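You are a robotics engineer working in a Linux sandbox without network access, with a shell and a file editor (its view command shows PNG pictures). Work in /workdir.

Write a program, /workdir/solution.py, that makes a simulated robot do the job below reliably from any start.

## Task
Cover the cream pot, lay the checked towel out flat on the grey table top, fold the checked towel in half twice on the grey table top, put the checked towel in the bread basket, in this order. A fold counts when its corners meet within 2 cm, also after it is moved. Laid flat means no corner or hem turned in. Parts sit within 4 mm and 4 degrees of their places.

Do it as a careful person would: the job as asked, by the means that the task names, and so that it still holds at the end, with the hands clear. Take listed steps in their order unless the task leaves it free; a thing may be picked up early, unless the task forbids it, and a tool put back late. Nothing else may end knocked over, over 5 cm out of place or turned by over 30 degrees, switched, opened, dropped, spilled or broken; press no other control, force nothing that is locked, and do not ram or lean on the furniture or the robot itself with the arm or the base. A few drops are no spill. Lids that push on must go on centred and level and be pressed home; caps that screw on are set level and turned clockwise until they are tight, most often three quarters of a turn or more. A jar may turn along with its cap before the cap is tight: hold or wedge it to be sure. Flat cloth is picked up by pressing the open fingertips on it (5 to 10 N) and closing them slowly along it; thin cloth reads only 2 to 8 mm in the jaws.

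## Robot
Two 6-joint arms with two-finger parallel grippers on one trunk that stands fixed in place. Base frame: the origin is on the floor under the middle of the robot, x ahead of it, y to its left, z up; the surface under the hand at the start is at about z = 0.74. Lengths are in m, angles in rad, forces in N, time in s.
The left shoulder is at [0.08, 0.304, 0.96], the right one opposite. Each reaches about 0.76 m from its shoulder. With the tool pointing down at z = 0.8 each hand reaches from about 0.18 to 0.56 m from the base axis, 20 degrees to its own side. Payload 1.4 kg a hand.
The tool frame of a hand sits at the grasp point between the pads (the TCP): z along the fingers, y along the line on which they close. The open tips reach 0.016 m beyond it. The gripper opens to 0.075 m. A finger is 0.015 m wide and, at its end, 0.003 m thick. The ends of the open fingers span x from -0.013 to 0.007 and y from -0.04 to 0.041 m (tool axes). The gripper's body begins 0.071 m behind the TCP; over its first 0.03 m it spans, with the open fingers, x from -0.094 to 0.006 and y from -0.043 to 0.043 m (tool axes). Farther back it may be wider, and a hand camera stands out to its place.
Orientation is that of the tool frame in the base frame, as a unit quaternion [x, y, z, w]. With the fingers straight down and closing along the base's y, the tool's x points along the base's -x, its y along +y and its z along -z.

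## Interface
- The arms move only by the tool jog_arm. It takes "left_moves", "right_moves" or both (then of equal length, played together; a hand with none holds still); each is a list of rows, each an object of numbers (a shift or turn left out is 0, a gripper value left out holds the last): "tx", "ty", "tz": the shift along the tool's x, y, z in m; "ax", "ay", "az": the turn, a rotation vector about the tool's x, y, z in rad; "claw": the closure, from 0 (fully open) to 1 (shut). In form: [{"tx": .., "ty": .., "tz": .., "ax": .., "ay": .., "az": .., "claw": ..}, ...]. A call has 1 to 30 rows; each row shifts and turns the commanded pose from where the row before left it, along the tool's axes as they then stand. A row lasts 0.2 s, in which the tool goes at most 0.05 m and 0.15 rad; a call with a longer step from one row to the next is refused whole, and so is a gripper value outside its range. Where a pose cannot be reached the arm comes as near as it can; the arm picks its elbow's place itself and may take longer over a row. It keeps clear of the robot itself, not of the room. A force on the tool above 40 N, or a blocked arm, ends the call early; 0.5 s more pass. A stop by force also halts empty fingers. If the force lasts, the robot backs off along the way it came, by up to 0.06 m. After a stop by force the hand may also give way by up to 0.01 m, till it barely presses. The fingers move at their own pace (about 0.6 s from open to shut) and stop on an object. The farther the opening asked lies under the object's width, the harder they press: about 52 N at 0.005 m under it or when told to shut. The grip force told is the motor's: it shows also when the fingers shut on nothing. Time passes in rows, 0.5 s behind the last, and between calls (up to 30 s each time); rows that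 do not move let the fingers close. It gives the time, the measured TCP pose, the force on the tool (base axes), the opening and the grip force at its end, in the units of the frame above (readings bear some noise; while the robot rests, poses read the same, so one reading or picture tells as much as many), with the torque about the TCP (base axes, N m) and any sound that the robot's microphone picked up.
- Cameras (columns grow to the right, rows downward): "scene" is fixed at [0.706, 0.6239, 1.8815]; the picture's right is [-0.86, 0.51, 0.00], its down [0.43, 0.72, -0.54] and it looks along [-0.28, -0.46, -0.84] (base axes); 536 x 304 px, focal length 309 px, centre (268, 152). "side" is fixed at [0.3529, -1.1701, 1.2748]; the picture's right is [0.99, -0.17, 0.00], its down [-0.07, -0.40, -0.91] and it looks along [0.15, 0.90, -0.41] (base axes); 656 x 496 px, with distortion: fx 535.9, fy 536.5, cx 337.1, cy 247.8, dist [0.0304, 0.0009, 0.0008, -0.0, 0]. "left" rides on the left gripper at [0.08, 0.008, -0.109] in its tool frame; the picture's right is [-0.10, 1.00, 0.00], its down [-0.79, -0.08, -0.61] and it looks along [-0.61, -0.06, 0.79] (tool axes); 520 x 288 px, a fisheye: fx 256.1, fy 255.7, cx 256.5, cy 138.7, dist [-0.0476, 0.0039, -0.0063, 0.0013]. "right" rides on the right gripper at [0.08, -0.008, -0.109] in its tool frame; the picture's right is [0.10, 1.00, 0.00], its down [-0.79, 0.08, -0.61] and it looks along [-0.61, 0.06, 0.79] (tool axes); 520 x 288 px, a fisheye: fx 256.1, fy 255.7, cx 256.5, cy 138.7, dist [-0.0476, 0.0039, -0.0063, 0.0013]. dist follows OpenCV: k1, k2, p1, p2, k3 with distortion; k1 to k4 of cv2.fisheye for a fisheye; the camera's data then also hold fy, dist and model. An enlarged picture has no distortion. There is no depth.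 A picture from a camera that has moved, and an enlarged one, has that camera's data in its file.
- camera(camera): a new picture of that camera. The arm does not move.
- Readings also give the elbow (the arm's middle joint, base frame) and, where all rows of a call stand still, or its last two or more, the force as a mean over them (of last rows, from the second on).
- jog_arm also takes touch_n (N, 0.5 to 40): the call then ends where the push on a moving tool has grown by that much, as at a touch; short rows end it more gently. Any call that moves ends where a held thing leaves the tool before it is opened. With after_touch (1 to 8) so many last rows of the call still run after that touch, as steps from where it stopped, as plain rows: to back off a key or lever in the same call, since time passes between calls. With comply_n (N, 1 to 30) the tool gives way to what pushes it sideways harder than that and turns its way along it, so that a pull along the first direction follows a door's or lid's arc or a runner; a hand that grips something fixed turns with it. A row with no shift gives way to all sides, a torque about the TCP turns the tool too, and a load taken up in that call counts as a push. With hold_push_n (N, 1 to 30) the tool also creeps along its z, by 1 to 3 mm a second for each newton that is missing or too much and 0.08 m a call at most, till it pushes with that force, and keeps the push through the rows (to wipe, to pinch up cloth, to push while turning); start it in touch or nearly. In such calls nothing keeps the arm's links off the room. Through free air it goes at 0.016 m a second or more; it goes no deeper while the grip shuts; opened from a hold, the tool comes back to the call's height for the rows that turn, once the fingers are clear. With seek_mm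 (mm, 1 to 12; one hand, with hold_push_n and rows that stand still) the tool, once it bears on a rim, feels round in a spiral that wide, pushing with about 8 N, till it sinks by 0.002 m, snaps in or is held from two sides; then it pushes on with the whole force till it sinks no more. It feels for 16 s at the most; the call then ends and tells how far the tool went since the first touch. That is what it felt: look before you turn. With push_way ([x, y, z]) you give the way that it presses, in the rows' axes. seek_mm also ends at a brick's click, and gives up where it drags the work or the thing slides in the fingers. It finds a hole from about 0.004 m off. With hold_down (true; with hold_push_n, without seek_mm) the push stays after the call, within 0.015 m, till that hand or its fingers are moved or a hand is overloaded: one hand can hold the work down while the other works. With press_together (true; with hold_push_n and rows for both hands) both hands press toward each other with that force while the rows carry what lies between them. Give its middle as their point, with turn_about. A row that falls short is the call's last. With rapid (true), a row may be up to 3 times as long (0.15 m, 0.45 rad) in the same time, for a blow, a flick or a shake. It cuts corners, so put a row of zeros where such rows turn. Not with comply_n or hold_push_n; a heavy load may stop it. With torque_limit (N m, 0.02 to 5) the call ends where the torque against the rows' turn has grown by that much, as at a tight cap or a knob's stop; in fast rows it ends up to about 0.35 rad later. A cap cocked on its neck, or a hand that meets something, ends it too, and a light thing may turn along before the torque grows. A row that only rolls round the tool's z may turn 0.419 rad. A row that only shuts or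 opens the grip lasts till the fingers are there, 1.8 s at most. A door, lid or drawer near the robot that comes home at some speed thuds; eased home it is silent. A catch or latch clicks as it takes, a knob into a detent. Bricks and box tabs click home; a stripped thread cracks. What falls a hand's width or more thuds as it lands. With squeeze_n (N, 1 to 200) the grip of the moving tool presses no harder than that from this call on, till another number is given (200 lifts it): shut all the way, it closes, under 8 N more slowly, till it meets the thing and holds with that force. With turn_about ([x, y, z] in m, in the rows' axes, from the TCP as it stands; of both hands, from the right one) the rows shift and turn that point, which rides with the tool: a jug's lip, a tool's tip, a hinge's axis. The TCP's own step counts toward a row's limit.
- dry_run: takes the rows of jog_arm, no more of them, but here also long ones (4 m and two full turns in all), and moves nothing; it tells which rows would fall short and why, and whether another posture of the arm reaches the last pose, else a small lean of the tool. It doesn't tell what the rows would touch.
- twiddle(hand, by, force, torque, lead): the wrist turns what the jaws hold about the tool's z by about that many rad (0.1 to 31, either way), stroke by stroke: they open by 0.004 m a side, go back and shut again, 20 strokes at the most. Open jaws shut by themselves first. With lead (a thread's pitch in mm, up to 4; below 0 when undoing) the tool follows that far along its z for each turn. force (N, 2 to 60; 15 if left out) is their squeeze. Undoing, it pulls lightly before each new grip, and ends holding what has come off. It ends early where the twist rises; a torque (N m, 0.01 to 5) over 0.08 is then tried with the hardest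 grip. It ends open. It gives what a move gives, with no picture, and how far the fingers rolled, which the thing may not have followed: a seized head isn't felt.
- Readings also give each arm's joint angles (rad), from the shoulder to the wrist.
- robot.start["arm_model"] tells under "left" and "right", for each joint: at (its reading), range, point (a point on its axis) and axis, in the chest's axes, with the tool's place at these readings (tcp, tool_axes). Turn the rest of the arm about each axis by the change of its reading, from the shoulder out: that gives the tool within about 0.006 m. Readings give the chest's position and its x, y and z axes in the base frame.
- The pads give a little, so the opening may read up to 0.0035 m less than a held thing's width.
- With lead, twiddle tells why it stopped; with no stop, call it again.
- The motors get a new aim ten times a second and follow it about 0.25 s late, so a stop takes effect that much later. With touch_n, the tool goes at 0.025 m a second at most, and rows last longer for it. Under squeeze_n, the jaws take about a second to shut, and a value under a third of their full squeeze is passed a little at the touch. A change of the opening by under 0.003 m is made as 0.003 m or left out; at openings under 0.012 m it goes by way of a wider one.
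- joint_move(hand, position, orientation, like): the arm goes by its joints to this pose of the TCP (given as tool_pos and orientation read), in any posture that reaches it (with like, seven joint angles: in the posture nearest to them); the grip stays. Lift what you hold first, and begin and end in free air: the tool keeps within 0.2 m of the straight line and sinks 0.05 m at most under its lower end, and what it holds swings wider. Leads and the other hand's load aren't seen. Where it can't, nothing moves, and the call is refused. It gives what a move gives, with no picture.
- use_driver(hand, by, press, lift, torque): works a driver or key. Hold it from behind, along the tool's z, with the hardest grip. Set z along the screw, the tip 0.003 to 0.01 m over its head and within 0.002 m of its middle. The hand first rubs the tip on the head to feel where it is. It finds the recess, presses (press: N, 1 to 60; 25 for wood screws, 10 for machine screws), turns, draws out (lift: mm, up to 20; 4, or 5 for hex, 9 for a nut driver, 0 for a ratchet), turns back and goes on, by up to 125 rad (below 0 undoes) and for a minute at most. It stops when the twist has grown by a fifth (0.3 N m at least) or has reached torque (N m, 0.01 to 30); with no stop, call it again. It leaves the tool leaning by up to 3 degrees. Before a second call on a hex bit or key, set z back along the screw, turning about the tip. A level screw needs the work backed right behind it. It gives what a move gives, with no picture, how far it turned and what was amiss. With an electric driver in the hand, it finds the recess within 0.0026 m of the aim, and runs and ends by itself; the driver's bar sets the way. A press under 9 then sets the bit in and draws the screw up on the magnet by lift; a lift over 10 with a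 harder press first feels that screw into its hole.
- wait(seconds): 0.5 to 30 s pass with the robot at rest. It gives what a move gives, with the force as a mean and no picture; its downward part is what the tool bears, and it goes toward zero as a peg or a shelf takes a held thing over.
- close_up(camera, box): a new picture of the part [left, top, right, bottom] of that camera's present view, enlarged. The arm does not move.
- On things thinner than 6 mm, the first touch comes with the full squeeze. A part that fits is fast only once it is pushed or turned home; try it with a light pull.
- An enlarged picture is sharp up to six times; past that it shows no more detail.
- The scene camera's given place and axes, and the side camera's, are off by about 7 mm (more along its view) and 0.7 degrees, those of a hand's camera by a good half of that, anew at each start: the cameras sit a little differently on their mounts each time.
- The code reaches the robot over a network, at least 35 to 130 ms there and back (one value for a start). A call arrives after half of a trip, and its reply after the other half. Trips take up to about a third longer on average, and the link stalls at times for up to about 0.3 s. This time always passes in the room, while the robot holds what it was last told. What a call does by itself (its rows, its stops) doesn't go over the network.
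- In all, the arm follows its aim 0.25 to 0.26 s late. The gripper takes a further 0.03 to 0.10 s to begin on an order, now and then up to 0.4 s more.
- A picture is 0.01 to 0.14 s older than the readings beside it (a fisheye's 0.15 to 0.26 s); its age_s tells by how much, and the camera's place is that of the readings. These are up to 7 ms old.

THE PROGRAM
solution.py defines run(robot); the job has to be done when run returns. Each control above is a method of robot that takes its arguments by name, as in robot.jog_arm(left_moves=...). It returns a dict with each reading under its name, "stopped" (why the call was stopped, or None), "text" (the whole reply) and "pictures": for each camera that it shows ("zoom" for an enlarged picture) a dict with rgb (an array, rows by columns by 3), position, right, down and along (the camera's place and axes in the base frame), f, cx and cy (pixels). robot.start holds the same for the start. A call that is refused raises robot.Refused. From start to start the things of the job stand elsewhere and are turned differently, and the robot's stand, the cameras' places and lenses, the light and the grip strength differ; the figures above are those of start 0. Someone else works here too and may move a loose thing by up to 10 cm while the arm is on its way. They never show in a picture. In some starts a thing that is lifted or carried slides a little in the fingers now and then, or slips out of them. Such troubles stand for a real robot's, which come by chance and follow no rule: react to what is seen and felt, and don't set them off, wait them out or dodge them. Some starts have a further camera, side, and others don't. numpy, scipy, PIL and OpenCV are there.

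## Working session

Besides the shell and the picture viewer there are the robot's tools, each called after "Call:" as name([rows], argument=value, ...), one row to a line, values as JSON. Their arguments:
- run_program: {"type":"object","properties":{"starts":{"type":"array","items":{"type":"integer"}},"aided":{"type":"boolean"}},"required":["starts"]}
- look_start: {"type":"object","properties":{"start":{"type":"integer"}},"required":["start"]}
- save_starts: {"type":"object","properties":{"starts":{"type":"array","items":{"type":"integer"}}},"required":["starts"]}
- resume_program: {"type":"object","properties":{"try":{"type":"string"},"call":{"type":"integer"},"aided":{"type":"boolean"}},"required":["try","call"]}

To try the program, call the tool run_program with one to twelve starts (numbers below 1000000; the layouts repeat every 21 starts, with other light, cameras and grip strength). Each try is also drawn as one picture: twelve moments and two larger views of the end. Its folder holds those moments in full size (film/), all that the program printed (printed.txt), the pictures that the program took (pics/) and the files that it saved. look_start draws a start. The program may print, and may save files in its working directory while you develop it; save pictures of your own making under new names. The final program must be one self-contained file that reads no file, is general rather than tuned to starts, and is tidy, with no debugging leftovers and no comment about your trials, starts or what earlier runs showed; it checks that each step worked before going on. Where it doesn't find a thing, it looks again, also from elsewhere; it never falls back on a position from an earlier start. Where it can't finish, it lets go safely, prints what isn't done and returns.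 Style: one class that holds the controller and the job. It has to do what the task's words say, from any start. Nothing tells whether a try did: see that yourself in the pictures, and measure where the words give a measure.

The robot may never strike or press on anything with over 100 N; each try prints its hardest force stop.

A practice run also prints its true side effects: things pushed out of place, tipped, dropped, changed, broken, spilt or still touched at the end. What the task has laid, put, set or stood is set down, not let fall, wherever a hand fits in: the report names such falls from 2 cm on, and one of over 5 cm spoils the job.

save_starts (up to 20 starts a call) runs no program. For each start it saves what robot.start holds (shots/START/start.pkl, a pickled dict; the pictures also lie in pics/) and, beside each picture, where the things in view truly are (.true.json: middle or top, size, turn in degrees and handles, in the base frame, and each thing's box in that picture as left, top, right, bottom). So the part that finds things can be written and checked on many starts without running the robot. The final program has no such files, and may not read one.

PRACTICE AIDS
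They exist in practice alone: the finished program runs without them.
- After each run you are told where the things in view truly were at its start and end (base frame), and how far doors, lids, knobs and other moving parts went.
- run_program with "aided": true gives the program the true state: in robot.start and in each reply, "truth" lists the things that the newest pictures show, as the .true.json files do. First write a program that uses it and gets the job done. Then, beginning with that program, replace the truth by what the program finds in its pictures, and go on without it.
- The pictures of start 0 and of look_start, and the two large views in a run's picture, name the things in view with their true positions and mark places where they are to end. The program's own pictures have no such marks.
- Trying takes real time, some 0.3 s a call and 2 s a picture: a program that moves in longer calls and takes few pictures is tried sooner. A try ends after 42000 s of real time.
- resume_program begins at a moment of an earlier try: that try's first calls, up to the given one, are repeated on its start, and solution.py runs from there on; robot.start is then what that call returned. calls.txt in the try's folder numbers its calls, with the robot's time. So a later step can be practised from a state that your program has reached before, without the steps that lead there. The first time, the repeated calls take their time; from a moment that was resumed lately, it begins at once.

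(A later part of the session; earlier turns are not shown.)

```bash
cd /workdir && ls && ls src tmp | head -100 && wc -l src/*.py
```

```text
__pycache__
build.sh
dev.py
mont.py
pics
runs
shots
solution.py
src
src_old
start0
tmp
src:
00_head.py
10_motion.py
20_camera.py
30_sight.py
40_towel.py
50_fold.py
devtail.py

tmp:
ba.py
ba0.pkl
ba1.pkl
ba2.py
ba3.py
base.py
cur.py
d1.py
e1.py
e2.py
j.py
k1.py
k2.py
kin0.py
kin1.py
lay.py
ls_truth.py
m.png
m1.png
m2.png
ovl.py
p1.py
p2.py
p3.py
p4.py
p5.py
p6.py
p7.py
q1.py
q2.py
q3.py
q4.py
sub.py
t_cal.py
t_peak.py
truth.txt
  164 src/00_head.py
  165 src/10_motion.py
  111 src/20_camera.py
   88 src/30_sight.py
  193 src/40_towel.py
   78 src/50_fold.py
   32 src/devtail.py
  831 total
```

```bash
cd /workdir && cat src/00_head.py src/10_motion.py
```

```text
"""Cover the cream pot, lay the towel out flat, fold it twice and put it in the bread basket.

A place of a hand is five numbers: x, y, z of its fingertips, the heading (the way its camera
faces, seen from above) and the lean of the fingers from straight down toward that heading.
"""
import itertools
from types import SimpleNamespace

import cv2
import numpy as np
from scipy import ndimage
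from scipy.optimize import least_squares
from scipy.spatial.transform import Rotation

HANDS = ("left", "right")
OTHER = {"left": "right", "right": "left"}
SIDE = {"left": 1.0, "right": -1.0}
UP = np.array([0.0, 0.0, 1.0])

# The robot.
SHOULDER = {"left": np.array([0.06, 0.3, 0.96]), "right": np.array([0.06, -0.3, 0.96])}
SHOULDER_OUT, UPPER_ARM, FOREARM, FOREARM_BEND, WRIST = 0.02, 0.264, 0.2522, 0.2402, 0.074
WRIST_TO_TCP = np.array([0.044, 0.0, 0.1663])
JOINT_LOW = np.array([-2.4, -1.4, 0.78, -1.42, -1.4, -1.95])
JOINT_HIGH = np.array([2.4, 1.95, 2.95, 1.42, 1.4, 1.95])
POINTING_DOWN = np.diag([-1.0, 1.0, -1.0])
FULL_OPENING = 0.075
FINGERTIP = np.array([0.003, 0.0, 0.016])
BULGES = np.array([[0.085, 0.0, -0.16], [0.085, 0.0, -0.11], [0.0, 0.06, -0.055], [0.0, -0.06, -0.055]])
UNDERSIDE = np.array([[x, y, z] for x, z in ((-0.094, -0.071), (-0.06, -0.065), (-0.03, -0.025), (0.0, -0.071), (0.085, -0.08))
                      for y in (-0.04, 0.0, 0.04)])
TRUNK_FRONT, TRUNK_TOP = 0.18, 0.93
WIDE_BOX = [100, 0, 420, 200]
FINGER_PEAKS = np.array([[0.0055, -0.0397, 0.016], [0.0055, 0.0397, 0.016]])

# The things.
TABLE_Z = 0.74
TOWEL_LONG, TOWEL_SHORT = 0.47, 0.33
INSET = 0.021
BASKET_HALF, BASKET_TOP = np.array([0.1525, 0.1175]), 0.785
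TABLE_HALF = np.array([0.345, 0.595])

# The map of the table: a grid of points in the base frame.
CELL = 0.002
GRID = np.stack(np.meshgrid(np.arange(0, 1, CELL), np.arange(-0.9, 0.9, CELL), indexing="ij"), -1)


def turn(vector):
    """Rotation matrix of a rotation vector."""
    return cv2.Rodrigues(np.asarray(vector, float))[0]


def turn_between(first, second):
    """Rotation vector, in the axes of the first orientation, that leads to the second."""
    return Rotation.from_matrix(first.T @ second).as_rotvec()


def norm(vectors):
    return np.linalg.norm(vectors, axis=-1)


def unit(vectors):
    return vectors / (norm(vectors)[..., None] + 1e-12)


def bearing(vector):
    return np.arctan2(vector[1], vector[0])


def way(angle):
    return np.array([np.cos(angle), np.sin(angle)])


def wrap(angle):
    return (angle + np.pi) % (2 * np.pi) - np.pi


def at_height(points, z):
    points = np.asarray(points, float)[..., :2]
    return np.concatenate([points, np.full(points.shape[:-1] + (1,), z)], -1)


def across(vector):
    return np.array([-vector[1], vector[0]])


def disc(radius):
    """A round window on the map."""
    return cv2.getStructuringElement(cv2.MORPH_ELLIPSE, (2 * round(radius / CELL) + 1,) * 2)


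def on_map(values, points):
    return ndimage.map_coordinates(values, np.moveaxis((points - GRID[0, 0]) / CELL, -1, 0), order=0)


def tool_pose(hand, joints):
    """Forward kinematics: position and axes of the tool."""
    swing, shoulder, elbow, pitch, sideways, roll = joints
    slopes = np.array([shoulder, shoulder + elbow - FOREARM_BEND, shoulder + elbow + pitch])
    links = np.array([UPPER_ARM, FOREARM, WRIST])
    plane = turn(swing * UP)
    axes = plane @ turn([0, slopes[2], 0]) @ turn([-sideways, 0, 0]) @ turn(roll * UP)
    wrist = plane @ [SHOULDER_OUT + links @ np.sin(slopes), 0, links @ np.cos(slopes)]
    return SHOULDER[hand] + wrist + axes @ WRIST_TO_TCP, axes


def joint_angles(hand, position, axes):
    """Inverse kinematics; beyond its reach the arm comes out straight."""
    wrist = position - axes @ WRIST_TO_TCP - SHOULDER[hand]
    swing = bearing(wrist)
    local = turn(-swing * UP) @ axes
    slope = np.arctan2(local[0, 2], local[2, 2]) % (2 * np.pi)
    unrolled = np.array([np.cos(slope), 0, -np.sin(slope)]) @ local
    out = np.hypot(*wrist[:2]) - SHOULDER_OUT - WRIST * np.sin(slope)
    high = wrist[2] - WRIST * np.cos(slope)
    bend = np.arccos(np.clip((out**2 + high**2 - UPPER_ARM**2 - FOREARM**2) / (2 * UPPER_ARM * FOREARM), -1, 1))
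    shoulder = np.arctan2(out, high) - np.arctan2(FOREARM * np.sin(bend), UPPER_ARM + FOREARM * np.cos(bend))
    elbow = bend + FOREARM_BEND
    return np.array([swing, shoulder, elbow, slope - shoulder - elbow,
                     np.arcsin(np.clip(local[1, 2], -1, 1)), -bearing(unrolled)])


def project(view, points):
    """Pixels at which points of the room appear in a view; points behind it land far outside."""
    x, y, z = np.moveaxis((np.asarray(points, float) - view["position"]) @ view["axes"], -1, 0)
    if view.get("model") == "fisheye":
        radius = np.hypot(x, y) + 1e-9
        angle = np.minimum(np.arctan2(radius, z), 1.4)
        scale = angle * np.polyval([*view["dist"][::-1], 1], angle**2) / radius
    else:
        scale = 1 / np.maximum(z, 1e-3)
    return np.stack([view["cx"] + view["f"] * x * scale, view["cy"] + view.get("fy", view["f"]) * y * scale], -1) - 0.5


def sight_lines(view, pixels):
    """Unit directions, in the camera's axes, in which pixels look."""
    flat = (np.asarray(pixels, float) + 0.5 - [view["cx"], view["cy"]]) / [view["f"], view.get("fy", view["f"])]
    radius = norm(flat)[..., None]
    angle = np.arctan(radius)
    if view.get("model") == "fisheye":
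        for _ in range(8):
            angle = radius / np.polyval([*view["dist"][::-1], 1], angle**2)
    return np.concatenate([unit(flat) * np.sin(angle), np.cos(angle)], -1)


class TowelJob:
    """The controller of both arms and the job that it does with them."""

    def __init__(self, robot):
        self.robot = robot
        self.state = robot.start
        self.joint_error = {hand: np.zeros(6) for hand in HANDS}
        self.base_error = {hand: np.zeros(3) for hand in HANDS}
        self.aimed = {hand: self.reading(hand) for hand in HANDS}
        self.place = {hand: np.r_[position + axes @ FINGERTIP, bearing(-axes[:, 0]), 0]
                      for hand, (position, axes) in self.aimed.items()}
        self.table_middle, self.table_turn, self.pot, self.basket = None, 0.0, None, None
        self.told_mount, self.mount = {}, {}
        for hand, (position, axes) in self.aimed.items():
            picture = robot.start["pictures"][hand]
            self.told_mount[hand] = self.mount[hand] = (
                (picture["position"] - position) @ axes,
                axes.T @ np.c_[picture["right"], picture["down"], picture["along"]])

    def reading(self, hand):
        return (np.array(self.state[hand + "_tool_pos"]),
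                Rotation.from_quat(self.state[hand + "_orientation"]).as_matrix())

    def opening(self, hand):
        return self.state[hand + "_grip_width"]

    def corrected(self, hand, position, axes, sign=1):
        """The true pose for a reading of the tool or, with sign -1, the reading for a true pose."""
        shift = self.base_error[hand]
        joints = joint_angles(hand, position - shift * (sign < 0), axes)
        moved, axes = tool_pose(hand, joints + sign * self.joint_error[hand])
        return position + moved - tool_pose(hand, joints)[0] + sign * shift, axes

    def pose(self, hand):
        return self.corrected(hand, *self.reading(hand))

    def fingertips(self, hand):
        position, axes = self.pose(hand)
        return position + axes @ FINGERTIP

    def in_reach(self, hand, point, axes):
        """Whether the fingertips can be at a point with the joints in range and the hand clear of things."""
        position = point - axes @ FINGERTIP - self.base_error[hand]
        joints = joint_angles(hand, position, axes) - self.joint_error[hand]
        bulges = position + BULGES @ axes.T
        underside = np.maximum(point, [-9, -9, TABLE_Z]) + (UNDERSIDE - FINGERTIP) @ axes.T
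        return bool((joints > JOINT_LOW).all() and (joints < JOINT_HIGH).all()
                    and (bulges[:, 0] + np.maximum(bulges[:, 2] - TRUNK_TOP, 0) > TRUNK_FRONT).all()
                    and (underside[:, 2] > self.skyline(underside)).all())

    def skyline(self, points):
        """How high the covered pot and the basket's rim stand at some points, with a margin."""
        heights = np.zeros(len(points))
        if self.pot is not None:
            heights = np.interp(norm(points[:, :2] - self.pot[:2]), [0.025, 0.05, 0.07], [0.845, 0.822, 0.7])
        if self.basket is not None:
            heights = np.maximum(heights, (abs(self.off_basket(points)) < 0.02) * (BASKET_TOP + 0.005))
        return heights

    def off_basket(self, points):
        """How far points lie outside the basket's rim, seen from above."""
        along = way(self.basket[2])
        return (abs((points[..., :2] - self.basket[:2]) @ np.c_[along, across(along)]) - BASKET_HALF).max(-1)

    def orientation(self, hand, place, slack=2.0):
        """The tool's axes at a place, tilted by up to slack outward or toward the trunk as the reach needs."""
        axes = turn(place[3] * UP) @ turn([0, -place[4], 0]) @ POINTING_DOWN
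        outward = np.r_[way(bearing(place[:2] - SHOULDER[hand][:2]) - np.pi / 2), 0]
        for extra in np.arange(0, slack + 0.01, 0.025):
            for tilted in (turn(outward * extra) @ axes, turn([0, min(extra, 0.8), 0]) @ axes):
                if self.in_reach(hand, place[:3], tilted):
                    return tilted
        return None

    def command(self, hand, place):
        """The reading of the tool that puts the hand at a place."""
        axes = self.orientation(hand, place)
        if axes is None:
            raise RuntimeError(f"the {hand} hand cannot reach {place[:3].round(2)}")
        return self.corrected(hand, place[:3] - axes @ FINGERTIP, axes, -1)

    def move(self, routes, pace=0.048, claw=None, rest=0, **options):
        """Take one or both hands, in step, along lists of places."""
        routes = {hand: np.vstack([self.place[hand], route]) for hand, route in routes.items()}
        legs = np.diff(list(routes.values()), axis=1)
        counts = np.maximum(norm(legs[..., :3]) / pace, norm(legs[..., 3:]) / 0.135).max(0).astype(int) + 1
        marks = np.concatenate([leg + np.arange(1, count + 1) / count for leg, count in enumerate(counts)])
        paths = {}
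        for hand, route in routes.items():
            places = np.array([np.interp(marks, range(len(route)), column) for column in route.T]).T
            paths[hand] = [self.command(hand, place) for place in places]
            paths[hand] += paths[hand][-1:] * rest
        for hand, route in routes.items():
            self.place[hand] = route[-1].copy()
        self.follow(paths, claw, **options)

    def follow(self, paths, claw=None, **options):
        """Send poses, in terms of the readings, as rows; claw is one closure or one for each pose."""
        count = len(next(iter(paths.values())))
        claws = [None] * count if claw is None else np.broadcast_to(claw, count)
        rows = {hand: [] for hand in paths}
        for index in range(count):
            steps = {hand: (path[index][0] - self.aimed[hand][0], turn_between(self.aimed[hand][1], path[index][1]))
                     for hand, path in paths.items()}
            parts = int(max(max(norm(shift) / 0.0498, norm(spin) / 0.148) for shift, spin in steps.values())) + 1
            for hand, (shift, spin) in steps.items():
                for part in range(parts):
                    step = np.r_[shift @ self.aimed[hand][1] @ turn(spin * part / parts), spin] / parts
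                    row = dict(zip(("tx", "ty", "tz", "ax", "ay", "az"), step.round(6).tolist()))
                    rows[hand].append(row if claws[index] is None else {**row, "claw": float(claws[index])})
                self.aimed[hand] = paths[hand][index]
        for first in range(0, len(rows[hand]), 30):
            self.state = self.robot.jog_arm(**{hand + "_moves": rows[hand][first:first + 30] for hand in rows}, **options)
            if self.state["stopped"] or "out of reach" in self.state["text"]:
                for hand in paths:
                    self.take_stock(hand)
                raise RuntimeError(f"a move fell short ({self.state['stopped'] or 'out of reach'})")
        for hand in paths:
            if self.place[hand][2] > TABLE_Z:
                self.track(hand)

    def take_stock(self, hand):
        """Start anew from where a hand has come to rest."""
        axes = self.pose(hand)[1]
        outward = bearing(self.fingertips(hand)[:2] - SHOULDER[hand][:2])
        heading = outward + wrap(bearing(axes[:, 1]) - np.pi / 2 - outward)
        self.aimed[hand] = self.reading(hand)
        self.place[hand] = np.r_[self.fingertips(hand), heading, np.arctan2(axes[:2, 2] @ way(heading), -axes[2, 2])]

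    def track(self, hand):
        """Draw the believed command toward the reading: sag and pressing set the two apart unseen."""
        position, axes = self.reading(hand)
        shift, spin = self.aimed[hand][0] - position, turn_between(axes, self.aimed[hand][1])
        self.aimed[hand] = (position + np.clip(0.8 * shift, -0.005, 0.005), axes @ turn(np.clip(0.8 * spin, -0.02, 0.02)))

    def settle(self, hands, within=0.002, tries=3):
        """Make up for the joints' friction till the hands are at their places."""
        for _ in range(tries):
            paths = {}
            for hand in hands:
                wanted, (position, axes) = self.command(hand, self.place[hand]), self.reading(hand)
                if norm(wanted[0] - position) > within:
                    paths[hand] = [(self.aimed[hand][0] + wanted[0] - position,
                                    wanted[1] @ axes.T @ self.aimed[hand][1])] * 2
            if not paths:
                return
            self.follow(paths)

    def lower(self, hand, step, **options):
        """Go down by a step in short rows, keeping what settling has made up."""
        position, axes = self.aimed[hand]
        self.place[hand][:3] += step
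        shares = np.linspace(0, 1, int(norm(step) / 0.012) + 2)[1:]
        self.follow({hand: [(position + share * step, axes) for share in shares]}, **options)

    def lift(self, hands, height, **options):
        self.move({hand: [self.place[hand] + [0, 0, height, 0, 0]] for hand in hands}, **options)

    def grip(self, hands, width, **options):
        self.follow({hand: [self.aimed[hand]] for hand in hands}, 1 - width / FULL_OPENING, **options)

    def spot(self, ahead, aside):
        """A point on the table, measured from its middle away from the robot and to the left."""
        return self.table_middle + ahead * way(self.table_turn) + aside * across(way(self.table_turn))

    def on_table(self, points):
        """The reverse of spot."""
        return (points[..., :2] - self.table_middle) @ np.c_[way(self.table_turn), across(way(self.table_turn))]

    def station(self, hand, ahead, aside, height, heading=None, lean=0.0):
        """A place over the table; with no heading the hand faces away from its shoulder."""
        point = self.spot(ahead, aside)
        heading = bearing(point - SHOULDER[hand][:2]) if heading is None else self.table_turn + heading
        return np.r_[point, TABLE_Z + height, heading, lean]

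    def park(self, hand):
        """Take an empty hand up and out of the other's way."""
        aside = np.r_[0.3, 0.42 * SIDE[hand], 1.02, 0.3 * SIDE[hand], 0.2]
        self.move({hand: [self.raised(hand), aside]}, claw=0)

    def raised(self, hand):
        """The place over a hand at which it is clear of everything on the table."""
        return np.maximum(self.place[hand], [-9, -9, TABLE_Z + 0.13, -9, -9])
```

```bash
cd /workdir && cat src/20_camera.py src/30_sight.py
```

```text
    # ------------------------------------------------------------------ cameras and their calibration

    def view_of(self, camera, picture):
        """A picture with its camera's pose, corrected if the camera rides on a hand."""
        view = dict(picture, camera=camera, axes=np.c_[picture["right"], picture["down"], picture["along"]])
        if camera in HANDS:
            offset, tilt = self.told_mount[camera]
            axes = Rotation.from_matrix(view["axes"] @ tilt.T).as_matrix()
            view.update(reading=(view["position"] - axes @ offset, axes), opening=self.opening(camera))
            self.locate(view)
        return view

    def locate(self, view):
        position, axes = view["tool"] = self.corrected(view["camera"], *view["reading"])
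        offset, tilt = self.mount[view["camera"]]
        view.update(position=position + axes @ offset, axes=axes @ tilt)

    def look(self, camera, box=None):
        if box is None:
            return self.view_of(camera, self.robot.camera(camera=camera)["pictures"][camera])
        return self.view_of(camera, self.robot.close_up(camera=camera, box=box)["pictures"]["zoom"])

    @staticmethod
    def gripper_in(views):
        """What stays dark in all of a hand's views: its own gripper and the rim of the lens."""
        light = np.percentile([view["rgb"].max(2) for view in views], 80, axis=0)
        return light < 0.62 * np.median(light[:90, 130:390])

    @staticmethod
    def finger_peaks(gripper):
        """The two pixels at which the open fingers end."""
        labels = ndimage.label(gripper)[0]
        rows, columns = np.nonzero(labels[:200, 120:400] == np.bincount(labels[gripper]).argmax())
        peaks = []
        for half in (columns < 140, columns >= 140):
            top = half & (rows <= rows[half].min() + 1)
            peaks.append([120 + columns[top].mean(), rows[half].min() - 0.5])
        return np.array(peaks)

    @staticmethod
    def matches(views, grippers):
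        """Rows of two views' numbers and their sight lines to one and the same feature."""
        sift = cv2.SIFT_create(900, contrastThreshold=0.015)
        features = []
        for view in views:
            grey = cv2.resize(cv2.cvtColor(view["rgb"], cv2.COLOR_RGB2GRAY), None, fx=2, fy=2, interpolation=cv2.INTER_CUBIC)
            free = ~ndimage.binary_dilation(grippers[view["camera"]], iterations=5)
            points, marks = sift.detectAndCompute(grey, cv2.resize(free.astype(np.uint8), None, fx=2, fy=2))
            pixels = (np.array([point.pt for point in points]) - 0.75) / 2
            features.append((sight_lines(view, pixels), np.sqrt(marks / marks.sum(1, keepdims=True))))
        rows = []
        for first, second in itertools.combinations(range(len(views)), 2):
            (lines, marks), (other_lines, other_marks) = features[first], features[second]
            unlike = 1 - marks @ other_marks.T
            best, two = unlike.argmin(1), np.partition(unlike, 1, axis=1)
            sure = np.flatnonzero((two[:, 0] < 0.52 * two[:, 1]) & (unlike.argmin(0)[best] == np.arange(len(best))))
            if len(sure) >= 8:
                rows += [np.r_[first, second, lines[k], other_lines[best[k]]] for k in sure[::len(sure) // 60 + 1]]
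        return np.array(rows).reshape(-1, 8)

    def calibrate(self, views):
        """Fit the joints' zero errors and the cameras' mounts so that sight lines to a feature meet.

        Returns the number of features that agree in the end.
        """
        own = {hand: [view for view in views if view["camera"] == hand] for hand in HANDS}
        grippers = {hand: self.gripper_in(own[hand]) for hand in HANDS}
        peaks = {hand: self.finger_peaks(grippers[hand]) for hand in HANDS}
        pairs = self.matches(views, grippers)
        first, second = pairs[:, :2].astype(int).T
        spread = np.r_[0.005, 0.01, 0.01, 0.05, 0.05, 0.05, [0.02] * 3, [0.003] * 3, [0.005] * 3]

        def misses(guess):
            for hand, errors in zip(HANDS, guess.reshape(2, -1) * spread):
                self.joint_error[hand], self.base_error[hand] = errors[:6], errors[6:9]
                self.mount[hand] = self.told_mount[hand][0] + errors[9:12], self.told_mount[hand][1] @ turn(errors[12:])
            for view in views:
                self.locate(view)
            places, axes = (np.array([view[key] for view in views]) for key in ("position", "axes"))
            one = np.einsum("nij,nj->ni", axes[first], pairs[:, 2:5])
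            two = np.einsum("nij,nj->ni", axes[second], pairs[:, 5:8])
            base = unit(places[second] - places[first])
            across = np.cross(base, one)
            return (across * two).sum(1) / np.hypot(norm(across), norm(np.cross(base, two))) * views[0]["f"]

        def cost(guess, scale):
            miss = misses(guess)
            terms = [0.6 * np.sign(miss) * np.sqrt(np.log1p((miss / scale)**2)), guess]
            for hand in HANDS:
                view = own[hand][0]
                seen = project(view, view["tool"][0] + FINGER_PEAKS @ view["tool"][1].T) - peaks[hand]
                drift = np.mean([view["tool"][0] - view["reading"][0] for view in own[hand]], 0)
                terms += [3 * np.tanh(seen.ravel() / 6) * 2, drift / 0.002]
            return np.concatenate(terms)

        guess = np.zeros(2 * len(spread))
        for scale in (8, 2, 0.6):
            guess = least_squares(cost, guess, args=(scale,), max_nfev=7).x
        return int((abs(misses(guess)) < 1).sum())

    def survey(self):
        """Look over the table from several postures with both hands, and calibrate on these views."""
        views = []
        for x, y, z, heading, lean in ((0.30, 0.30, 1.06, -0.2, 0.25), (0.43, 0.17, 1.07, -0.5, 0.6),
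                                       (0.43, 0.14, 0.93, 0.1, 0.3), (0.41, 0.33, 0.93, -0.7, 0.3),
                                       (0.29, 0.22, 0.94, -0.3, 0.35), (0.33, 0.22, 0.99, 0.1, 0.0)):
            self.move({hand: [[x, y * SIDE[hand], z, heading * SIDE[hand], lean]] for hand in HANDS}, claw=0, rest=2)
            views += [self.look(hand) for hand in HANDS]
        self.calibrate(views)
        return views

    # ------------------------------------------------------------------ seeing the towel

    def hidden(self, view):
        """The pixels of a hand's view that show its own gripper or the pot."""
        height, width = view["rgb"].shape[:2]
        position, axes = view["tool"]
        lines = sight_lines(view, np.stack(np.meshgrid(np.arange(width), np.arange(height)), -1)) @ view["axes"].T @ axes
        lens = (view["position"] - position) @ axes
        hits = lens + lines * (FINGERTIP[2] - lens[2]) / np.maximum(lines[..., 2:], 0.01)
        back, aside = 0.01 - hits[..., 0], abs(hits[..., 1]) - view["opening"] / 2
        mask = ((back > 0) & (aside > -0.004 - 0.1 * back) & (aside < 0.007 + 0.8 * back) | (back > 0.09)).astype(np.uint8)
        if self.pot is not None:
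            ring = self.pot[:2] + 0.046 * way(np.linspace(0, 2 * np.pi, 16)).T
            pixels = project(view, np.vstack([at_height(ring, TABLE_Z), at_height(ring, TABLE_Z + 0.095)]))
            if abs(pixels).max() < 2000:
                cv2.fillConvexPoly(mask, cv2.convexHull(pixels.astype(np.int32)), 1)
        return mask

    def from_above(self, views):
        """A map of the table's log colours, less those of its bare top, and where they were seen."""
        points = at_height(GRID, TABLE_Z)
        inside = (abs(self.on_table(GRID)) < TABLE_HALF + 0.03).all(-1)
        colours, nearest = np.zeros(points.shape, np.float32), np.full(inside.shape, 0.8)
        for view in views:
            pixels = project(view, points).astype(np.float32)
            logs = np.log(cv2.GaussianBlur(view["rgb"].astype(np.float32), (0, 0), 1.2) + 6)
            logs = cv2.remap(logs, pixels, None, cv2.INTER_LINEAR, borderMode=cv2.BORDER_REPLICATE)
            seen = inside & (cv2.remap(1 - self.hidden(view), pixels, None, cv2.INTER_NEAREST) > 0)
            seen &= logs.max(-1) > np.median(logs[seen]) - 0.9
            blue = logs[..., 2] - logs[..., 0]
            change = cv2.blur(abs(blue - cv2.blur(blue, (15, 15))), (9, 9))
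            bare = seen & (change <= np.percentile(change[seen], 15))
            distance = norm(points - view["position"])
            better = seen & (distance < nearest)
            colours[better], nearest[better] = logs[better] - np.median(logs[bare], axis=0), distance[better]
        return colours, nearest < 0.8

    def towel_in(self, views):
        """The towel's outline on the map, with its area, its corners and the lie of its checks."""
        colours, seen = self.from_above(views)
        tint, blue = colours @ [0.75, -2, 1.25], colours @ [-1, 0, 1]
        stripes = cv2.morphologyEx(((tint > 0.05) & (blue > 0.02)).astype(np.uint8), cv2.MORPH_OPEN, disc(0.002))
        white = (blue < -0.04) & (blue > -0.3) & (colours[..., 0] > -0.1) & (cv2.dilate(stripes, disc(0.016)) > 0)
        white &= (abs(self.on_table(GRID)) < TABLE_HALF - 0.004).all(-1)
        mask = cv2.morphologyEx(stripes, cv2.MORPH_CLOSE, disc(0.014)) | white
        mask = cv2.morphologyEx(cv2.morphologyEx(mask, cv2.MORPH_CLOSE, disc(0.004)), cv2.MORPH_OPEN, disc(0.002))
        labels = ndimage.label(ndimage.binary_fill_holes(mask))[0]
        votes = np.bincount(labels[(blue > 0.3) & (labels > 0)], minlength=1)
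        if votes.max() < 40:
            raise RuntimeError("the towel is not in view")
        mask = labels == votes.argmax()
        along, both, aside = (ndimage.gaussian_filter(np.clip(tint, -0.1, 0.3), 2.5, order) for order in ((2, 0), (1, 1), (0, 2)))
        bend = (along - aside + 2j * both) * mask
        weave = ndimage.gaussian_filter(bend**2, 6) / (ndimage.gaussian_filter(abs(bend)**2, 6) + 1e-7)
        towel = SimpleNamespace(mask=mask, seen=seen, colours=colours, weave=weave, points=GRID[mask],
                                area=mask.sum() * CELL**2 / (TOWEL_LONG * TOWEL_SHORT))
        towel.corners = self.corners_of(towel)
        return towel

    def corners_of(self, towel):
        """The points of an outline, each with its tip, the way into the cloth and how like a hemmed corner it is."""
        window = disc(0.03).astype(np.float32)
        share = cv2.filter2D((towel.mask | ~towel.seen).astype(np.float32), -1, window / window.sum())
        share = np.where(towel.mask & ~ndimage.binary_erosion(towel.mask), share, 1)
        corners = []
        for index in np.argwhere((share < 0.39) & (share == ndimage.minimum_filter(share, 21))):
            tip = GRID[tuple(index)]
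            inward = unit(towel.points[norm(towel.points - tip) < 0.04].mean(0) - tip)
            weave = on_map(towel.weave, tip + np.outer([0.025, 0.04, 0.055], inward)).mean()
            likeness = -(weave * np.exp(-4j * bearing(inward))).real - 10 * max(abs(share[tuple(index)] - 0.26) - 0.02, 0)
            free = self.off_basket(tip) > 0.025 and (abs(self.on_table(tip + 0.02 * inward)) < TABLE_HALF).all()
            if free and all(norm(corner.tip - tip) > 0.02 for corner in corners):
                corners.append(SimpleNamespace(tip=tip, inward=inward, likeness=likeness))
        return corners

    def overlook(self, hands=HANDS, aside=None):
        """Look down on the working part of the table, or with one hand on what lies aside."""
        aside = self.centre if aside is None else aside
        places = {hand: self.station(hand, -0.24, aside + 0.17 * SIDE[hand], 0.32, -0.85 * SIDE[hand], 0.15) for hand in hands}
        self.move({hand: [self.raised(hand), places[hand]] for hand in hands}, claw=0, rest=2)
        return self.towel_in([self.look(hand, WIDE_BOX) for hand in hands])

    @staticmethod
    def rectangle_of(towel):
        """The corners of the rectangle round the towel, and how far the cloth stays off each."""
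        box = cv2.boxPoints(cv2.minAreaRect(towel.points.astype(np.float32))).astype(float)
        return box, np.array([norm(towel.points - corner).min() for corner in box])
```

```bash
cd /workdir && cat src/40_towel.py src/50_fold.py
```

```text
    # ------------------------------------------------------------------ handling cloth

    def grasp_place(self, hand, point, along):
        """The place on the table whose jaws close most nearly across a direction, with little lean."""
        outward = bearing(point - SHOULDER[hand][:2])
        choices = []
        for offset, flip, lean in itertools.product(np.arange(-12, 13) * 0.1, (0, np.pi), np.arange(-12, 19) * 0.05):
            roll = wrap(bearing(along) + flip + offset - outward)
            cost = abs(offset) + 0.7 * abs(lean) + 0.1 * abs(roll) + max(abs(roll) - 1.6, 0)
            choices.append((cost, outward + roll, lean))
        for _, heading, lean in sorted(choices):
            if all(self.orientation(hand, np.r_[point, TABLE_Z + height, heading, lean], 0) is not None
                   for height in (-0.035, 0.04)):
                return np.r_[point, TABLE_Z, heading, lean]
        raise RuntimeError(f"the {hand} hand cannot reach the towel at {point.round(2)}")

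    def pinch(self, hand, place, width):
        """Press the open fingertips on the table at a place, shut them and lift. Tells whether they caught cloth."""
        closure = 1 - width / FULL_OPENING
        self.move({hand: [np.r_[place[:2], self.raised(hand)[2], place[3:]], place + [0, 0, 0.02, 0, 0]]}, claw=closure)
        self.settle([hand], 0.0025, 2)
        # The soft arm slides outward as it presses, so it aims a little toward its shoulder.
        self.lower(hand, np.r_[0.005 * unit(SHOULDER[hand][:2] - place[:2]), -0.03])
        self.follow({hand: [self.aimed[hand]] * 3}, [closure, closure, 1], hold_push_n=7,
                    push_way=(-UP @ self.aimed[hand][1]).tolist())
        try:
            self.move({hand: [place + [0, 0, 0.06, 0, 0]]}, pace=0.02)
        except RuntimeError:
            return False
        return self.holds(hand)

    def holds(self, hand):
        return 0.0011 < self.opening(hand) < 0.018

    def check_hold(self, hands):
        if not all(self.holds(hand) for hand in hands):
            raise RuntimeError("the towel has slipped from the jaws")

    def take_corner(self, hand, corner, inset=INSET):
        """Look at a corner from close by and pinch it with a finger on each side of its tip."""
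        for deeper in (0, 0.005, 0.01):
            place = self.grasp_place(hand, corner.tip + inset * corner.inward, corner.inward)
            self.move({hand: [self.raised(hand), place + [0, 0, 0.13, 0, 0]]}, claw=0, rest=2)
            found = self.towel_in([self.look(hand, WIDE_BOX)]).corners
            found = [seen for seen in found if norm(seen.tip - corner.tip) < 0.05]
            if not found:
                raise RuntimeError("the corner is not where it was")
            corner = min(found, key=lambda seen: norm(seen.tip - corner.tip))
            place = self.grasp_place(hand, corner.tip + (inset + deeper) * corner.inward, corner.inward)
            if self.pinch(hand, place, min(2 * (inset + deeper) + 0.01, 0.072)):
                return corner
            self.note("missed")
        raise RuntimeError("the jaws do not catch the corner")

    def take_hem(self, hem, inset=INSET):
        """Pinch both corners of a hem, the first giving slack for the second."""
        first = max(HANDS, key=lambda hand: norm(hem.corners[hand].tip - SHOULDER[hand][:2]))
        second = OTHER[first]
        self.park(second)
        self.take_corner(first, hem.corners[first], inset)
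        slack = 0.025 * unit(hem.corners[second].tip - hem.corners[first].tip)
        self.move({first: [np.r_[self.place[first][:2] + slack, TABLE_Z + 0.03, self.place[first][3:]]]})
        self.take_corner(second, hem.corners[second], inset)
        self.check_hold(HANDS)

    def let_go(self, hands, floor=TABLE_Z):
        """Set the cloth down where it is held, open the jaws and take them up."""
        self.move({hand: [np.r_[self.place[hand][:2], floor + 0.008, self.place[hand][3:]]] for hand in hands}, pace=0.03)
        self.settle(hands, 0.003, 2)
        self.grip(hands, 0.045)
        self.lift(hands, 0.1, pace=0.03)

    def recover(self):
        """After a setback: set down on the table what the hands hold, and take them clear."""
        for hand in HANDS:
            if self.holds(hand):
                ahead, aside = np.clip(self.on_table(self.place[hand]), [-0.24, self.centre - 0.2], [-0.12, self.centre + 0.17])
                self.move({hand: [self.raised(hand), self.station(hand, ahead, aside, 0.06)]})
                self.let_go([hand])
            self.park(hand)

    # ------------------------------------------------------------------ laying the towel out flat

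    def trail(self, hand, height, start, end, low):
        """Let the towel hang from a hand, then draw it along the table so that its lowest point trails."""
        here = self.on_table(self.place[hand])
        self.move({hand: [self.station(hand, (here[0] - 0.19) / 2, here[1], 0.2), self.station(hand, -0.19, start, height)]}, rest=4)
        self.check_hold([hand])
        self.move({hand: [self.station(hand, -0.19, start + 0.35 * (end - start), height - 0.13),
                          self.station(hand, -0.19, end, low)]}, pace=0.035)
        self.check_hold([hand])

    @staticmethod
    def trailing_corner(towel, point):
        if not towel.corners:
            raise RuntimeError("the towel shows no corner")
        return max(towel.corners, key=lambda corner: norm(corner.tip - point[:2]) + 0.04 * corner.likeness)

    def shake_out(self, towel):
        """Pick the heap up near its edge and draw it out. Returns the corner that trails."""
        middle = towel.points.mean(0)
        hand = "left" if middle[1] > 0.14 else "right"
        self.park(OTHER[hand])
        points = towel.points[ndimage.distance_transform_edt(towel.mask)[towel.mask] * CELL > 0.022]
        point = points[norm(points - self.spot(-0.2, self.centre - 0.1)).argmin()]
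        if not self.pinch(hand, self.grasp_place(hand, point, across(middle - point)), 0.04):
            raise RuntimeError("the jaws do not catch the towel")
        level = self.on_table(np.array([0.4, 0.0]))[1]
        end = np.clip(level + 0.3 * SIDE[hand], self.basket_edge + 0.12, 0.49)
        self.trail(hand, 0.52, np.clip(end - 0.42 * SIDE[hand], self.basket_edge + 0.12, 0.47), end, 0.05)
        held = self.place[hand]
        self.let_go([hand])
        return self.trailing_corner(self.overlook(), held)

    def open_diagonal(self, corner):
        """From one corner get the opposite one too, and lay the towel down doubled between them."""
        self.park("left")
        self.take_corner("right", corner, 0.025)
        start = np.clip(self.on_table(np.array([0.4, 0.13]))[1], self.basket_edge + 0.34, 0.45)
        self.trail("right", 0.61, start, start - 0.5, 0.2)
        self.take_corner("left", self.trailing_corner(self.overlook(["left"], start - 0.05), self.place["right"]), 0.025)
        centre = np.clip(self.on_table(np.array([0.4, 0.0]))[1], self.basket_edge + 0.34, 0.28)
        end = max(-0.315, self.on_table(np.array([0.2, 0.0]))[0])
        self.lay(centre, 0.252, -0.5, [(-0.02, 0.35), (-0.035, 0.32), (-0.12, 0.24), (end, 0.03)])

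    def lay(self, centre, half, heading, course):
        """Let the towel hang between both hands, carry it through (ahead, height) pairs and let go."""
        routes = {hand: [self.station(hand, ahead, centre + half * SIDE[hand], height, heading * SIDE[hand])
                         for ahead, height in course] for hand in HANDS}
        midway = {hand: np.r_[self.place[hand][:2] * 0.6 + routes[hand][0][:2] * 0.4, TABLE_Z + 0.24,
                              (self.place[hand][3:] + routes[hand][0][3:]) / 2] for hand in HANDS}
        self.move({hand: [midway[hand], routes[hand][0]] for hand in HANDS}, pace=0.04, rest=5)
        self.check_hold(HANDS)
        self.note("hanging")
        self.move({hand: routes[hand][1:] for hand in HANDS}, pace=0.025)
        self.check_hold(HANDS)
        self.let_go(HANDS)

    def long_hems(self, towel):
        """Pairs of corners between which a long hem lies on top, the likeliest first."""
        hems = []
        for pair in itertools.combinations(towel.corners, 2):
            left, right = sorted(pair, key=lambda corner: -self.on_table(corner.tip)[1])
            length, along = norm(left.tip - right.tip), unit(left.tip - right.tip)
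            inward = across(along) * np.sign(across(along) @ (left.inward + right.inward))
            strip = np.linspace(left.tip - 0.04 * along, right.tip + 0.04 * along, 30) + 0.025 * inward
            aligned = (on_map(towel.weave * towel.mask, strip) * np.exp(-4j * bearing(along))).real.mean()
            score = aligned - 4 * abs(length - TOWEL_LONG) + 0.15 * (left.likeness + right.likeness)
            if TOWEL_LONG - 0.11 < length < TOWEL_LONG + 0.025 and abs(along @ way(self.table_turn)) < 0.85:
                hems.append(SimpleNamespace(score=score, corners={"left": left, "right": right}, length=length,
                                            far=inward @ way(self.table_turn) < 0,
                                            clean=aligned > 0.55 and min(left.likeness, right.likeness) > 0.55))
        return sorted(hems, key=lambda hem: -hem.score)

    def spread(self, hem):
        """Let the towel hang from a long hem and lay it out, away from the robot or toward it.

        The corners that trail come down clean, and a hem with clean corners goes back to its own side.
        """
        self.take_hem(hem, INSET if hem.clean else 0.025)
        half, nearest = TOWEL_LONG / 2 - 0.033, self.on_table(np.array([0.205, 0.0]))[0]
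        if hem.far if hem.clean else nearest > -0.3:
            start = max(nearest, -0.39)
            self.lay(self.centre, half, 0.75 * hem.clean, [(start + 0.02, 0.36), (start, 0.34), (start + 0.08, 0.27), (-0.07, 0.06), (-0.026, 0.025)])
        else:
            end = max(nearest - (0.037 if hem.clean else 0), -0.327)
            self.lay(self.centre, half, -0.6 * hem.clean * (end > nearest), [(-0.005, 0.37), (-0.005, 0.34), (-0.06, 0.28), (end, 0.025)])

    def is_flat(self, towel):
        box, gaps = self.rectangle_of(towel)
        sides = np.sort(norm(box[1:3] - box[:2]))
        self.note("flat?", round(towel.area, 3), sides, gaps, self.on_table(box)[:, 0])
        return towel.area > 0.96 and gaps.max() < 0.014 and (abs(sides - [TOWEL_SHORT, TOWEL_LONG]) < 0.02).all()

    def flatten(self, towel):
        for _ in range(5):
            hems = self.long_hems(towel)
            self.note("hems", [(round(hem.score, 2), round(hem.length, 3), int(hem.far), int(hem.clean)) for hem in hems[:3]])
            try:
                if hems and hems[0].score > 0.2 and towel.area > 0.35:
                    self.spread(hems[0])
                else:
                    plain = [corner for corner in towel.corners if corner.likeness > 0.6 and corner.tip[1] < 0.2]
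                    self.open_diagonal(max(plain, key=lambda corner: corner.likeness) if plain else self.shake_out(towel))
            except RuntimeError as trouble:
                self.note("TROUBLE", trouble)
                self.recover()
            towel = self.overlook()
            self.note("laid")
            if self.is_flat(towel):
                return towel
        raise RuntimeError("the towel does not lie flat")

    # ------------------------------------------------------------------ folding the towel and putting it away

    def frame_of(self, towel):
        """The middle of the rectangle round the towel, and the steps from there to its far and its left side."""
        box = self.rectangle_of(towel)[0]
        ahead, aside = sorted((box[1:3] - box[:2]) / 2, key=lambda step: -abs(unit(step) @ way(self.table_turn)))
        return box.mean(0), ahead * np.sign(ahead @ way(self.table_turn)), aside * np.sign(aside @ across(way(self.table_turn)))

    def fold_lengthwise(self, towel, beyond=0.0, gather=0.016, spin=0.0):
        """Bring the far corners over onto the near ones."""
        middle, ahead, aside = self.frame_of(towel)
        forward, left = unit(ahead), unit(aside)
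        corners = {hand: SimpleNamespace(tip=middle + ahead + aside * SIDE[hand], inward=-unit(forward + left * SIDE[hand]))
                   for hand in HANDS}
        self.take_hem(SimpleNamespace(corners=corners))
        inset = INSET * np.sqrt(0.5)
        ends = {hand: middle - ahead + aside * SIDE[hand] + (inset - beyond) * forward - (inset + gather) * left * SIDE[hand]
                for hand in HANDS}
        pull = max(0.225 - min(end[0] for end in ends.values()), 0)

        def places(back, height):
            return {hand: np.r_[ends[hand] + back * forward, TABLE_Z + height, self.place[hand][3] + spin * SIDE[hand] * (back < 0.1), 0]
                    for hand in HANDS}

        course = [places(0.25, 0.07), places(0.15, 0.14)]
        if pull:
            course = [places(0.28, 0.08), places(0.2 + pull, 0.15), places(0.15 + pull, 0.15)]
        course.append(places(0.045 + pull, 0.07))
        self.move({hand: [step[hand] for step in course] for hand in HANDS}, pace=0.025, rest=2)
        self.check_hold(HANDS)
        for hand in HANDS:
            expected = middle - ahead + aside * SIDE[hand] + pull * forward
            found = [corner.tip for corner in self.towel_in([self.look(hand, WIDE_BOX)]).corners]
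            tip = min(found, key=lambda tip: norm(tip - expected), default=expected)
            self.note("near corner", hand, expected, tip)
            ends[hand] += pull * forward + (tip - expected) * (norm(tip - expected) < 0.02 + pull)
        self.move({hand: [np.r_[ends[hand], TABLE_Z + 0.02, self.place[hand][3:]]] for hand in HANDS}, pace=0.02)
        self.check_hold(HANDS)
        self.let_go(HANDS, TABLE_Z + 0.002)

    def take_end(self, hand, towel, side, inset=0.012, width=0.05):
        """Pinch all layers in the middle of the towel's left or right end, with one finger beside it on the table."""
        middle, ahead, aside = self.frame_of(towel)
        self.park(OTHER[hand])
        place = self.grasp_place(hand, middle + side * (aside - inset * unit(aside)), ahead)
        self.move({hand: [self.raised(hand), place + [0, 0, 0.13, 0, 0]]})
        if not self.pinch(hand, place, width):
            raise RuntimeError("the jaws do not catch the towel's end")

    def fold_across(self, towel, beyond=0.0):
        """Bring the left end over onto the right one."""
        middle, ahead, aside = self.frame_of(towel)
        self.take_end("left", towel, 1)
        left, turned = unit(aside), self.place["left"][3:]
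        end = middle - aside + (0.03 - beyond) * left
        self.move({"left": [np.r_[end + back * left, TABLE_Z + height, turned]
                            for back, height in ((0.33, 0.1), (0.2, 0.19), (0.08, 0.1), (0, 0.025))]}, pace=0.025)
        self.check_hold(["left"])
        self.let_go(["left"], TABLE_Z + 0.005)

    def put_in_basket(self, towel):
        """Carry the folded towel by its open end, and lay it along the basket."""
        self.take_end("right", towel, -1)
        heading = self.place["right"][3]
        sign = 1 if self.basket[0] < 0.38 else -1
        along = way(self.basket[2]) * sign
        turned = self.basket[2] + sign * np.pi / 2
        here = self.place["right"]
        self.move({"right": [np.r_[here[:2] + 0.1 * across(way(self.table_turn)), TABLE_Z + 0.17, here[3:]],
                             np.r_[here[:2] + 0.1 * across(way(self.table_turn)), TABLE_Z + 0.3, here[3:]],
                             np.r_[self.basket[:2] - 0.125 * along, TABLE_Z + 0.3, turned, 0]]}, pace=0.03, rest=5)
        self.check_hold(["right"])
        self.note("hanging")
        self.move({"right": [np.r_[self.basket[:2] + step * along, TABLE_Z + height, turned, 0]
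                             for step, height in ((-0.125, 0.245), (-0.07, 0.19), (0.09, 0.04))]}, pace=0.02)
        self.let_go(["right"], TABLE_Z + 0.008)
        self.park("right")
```

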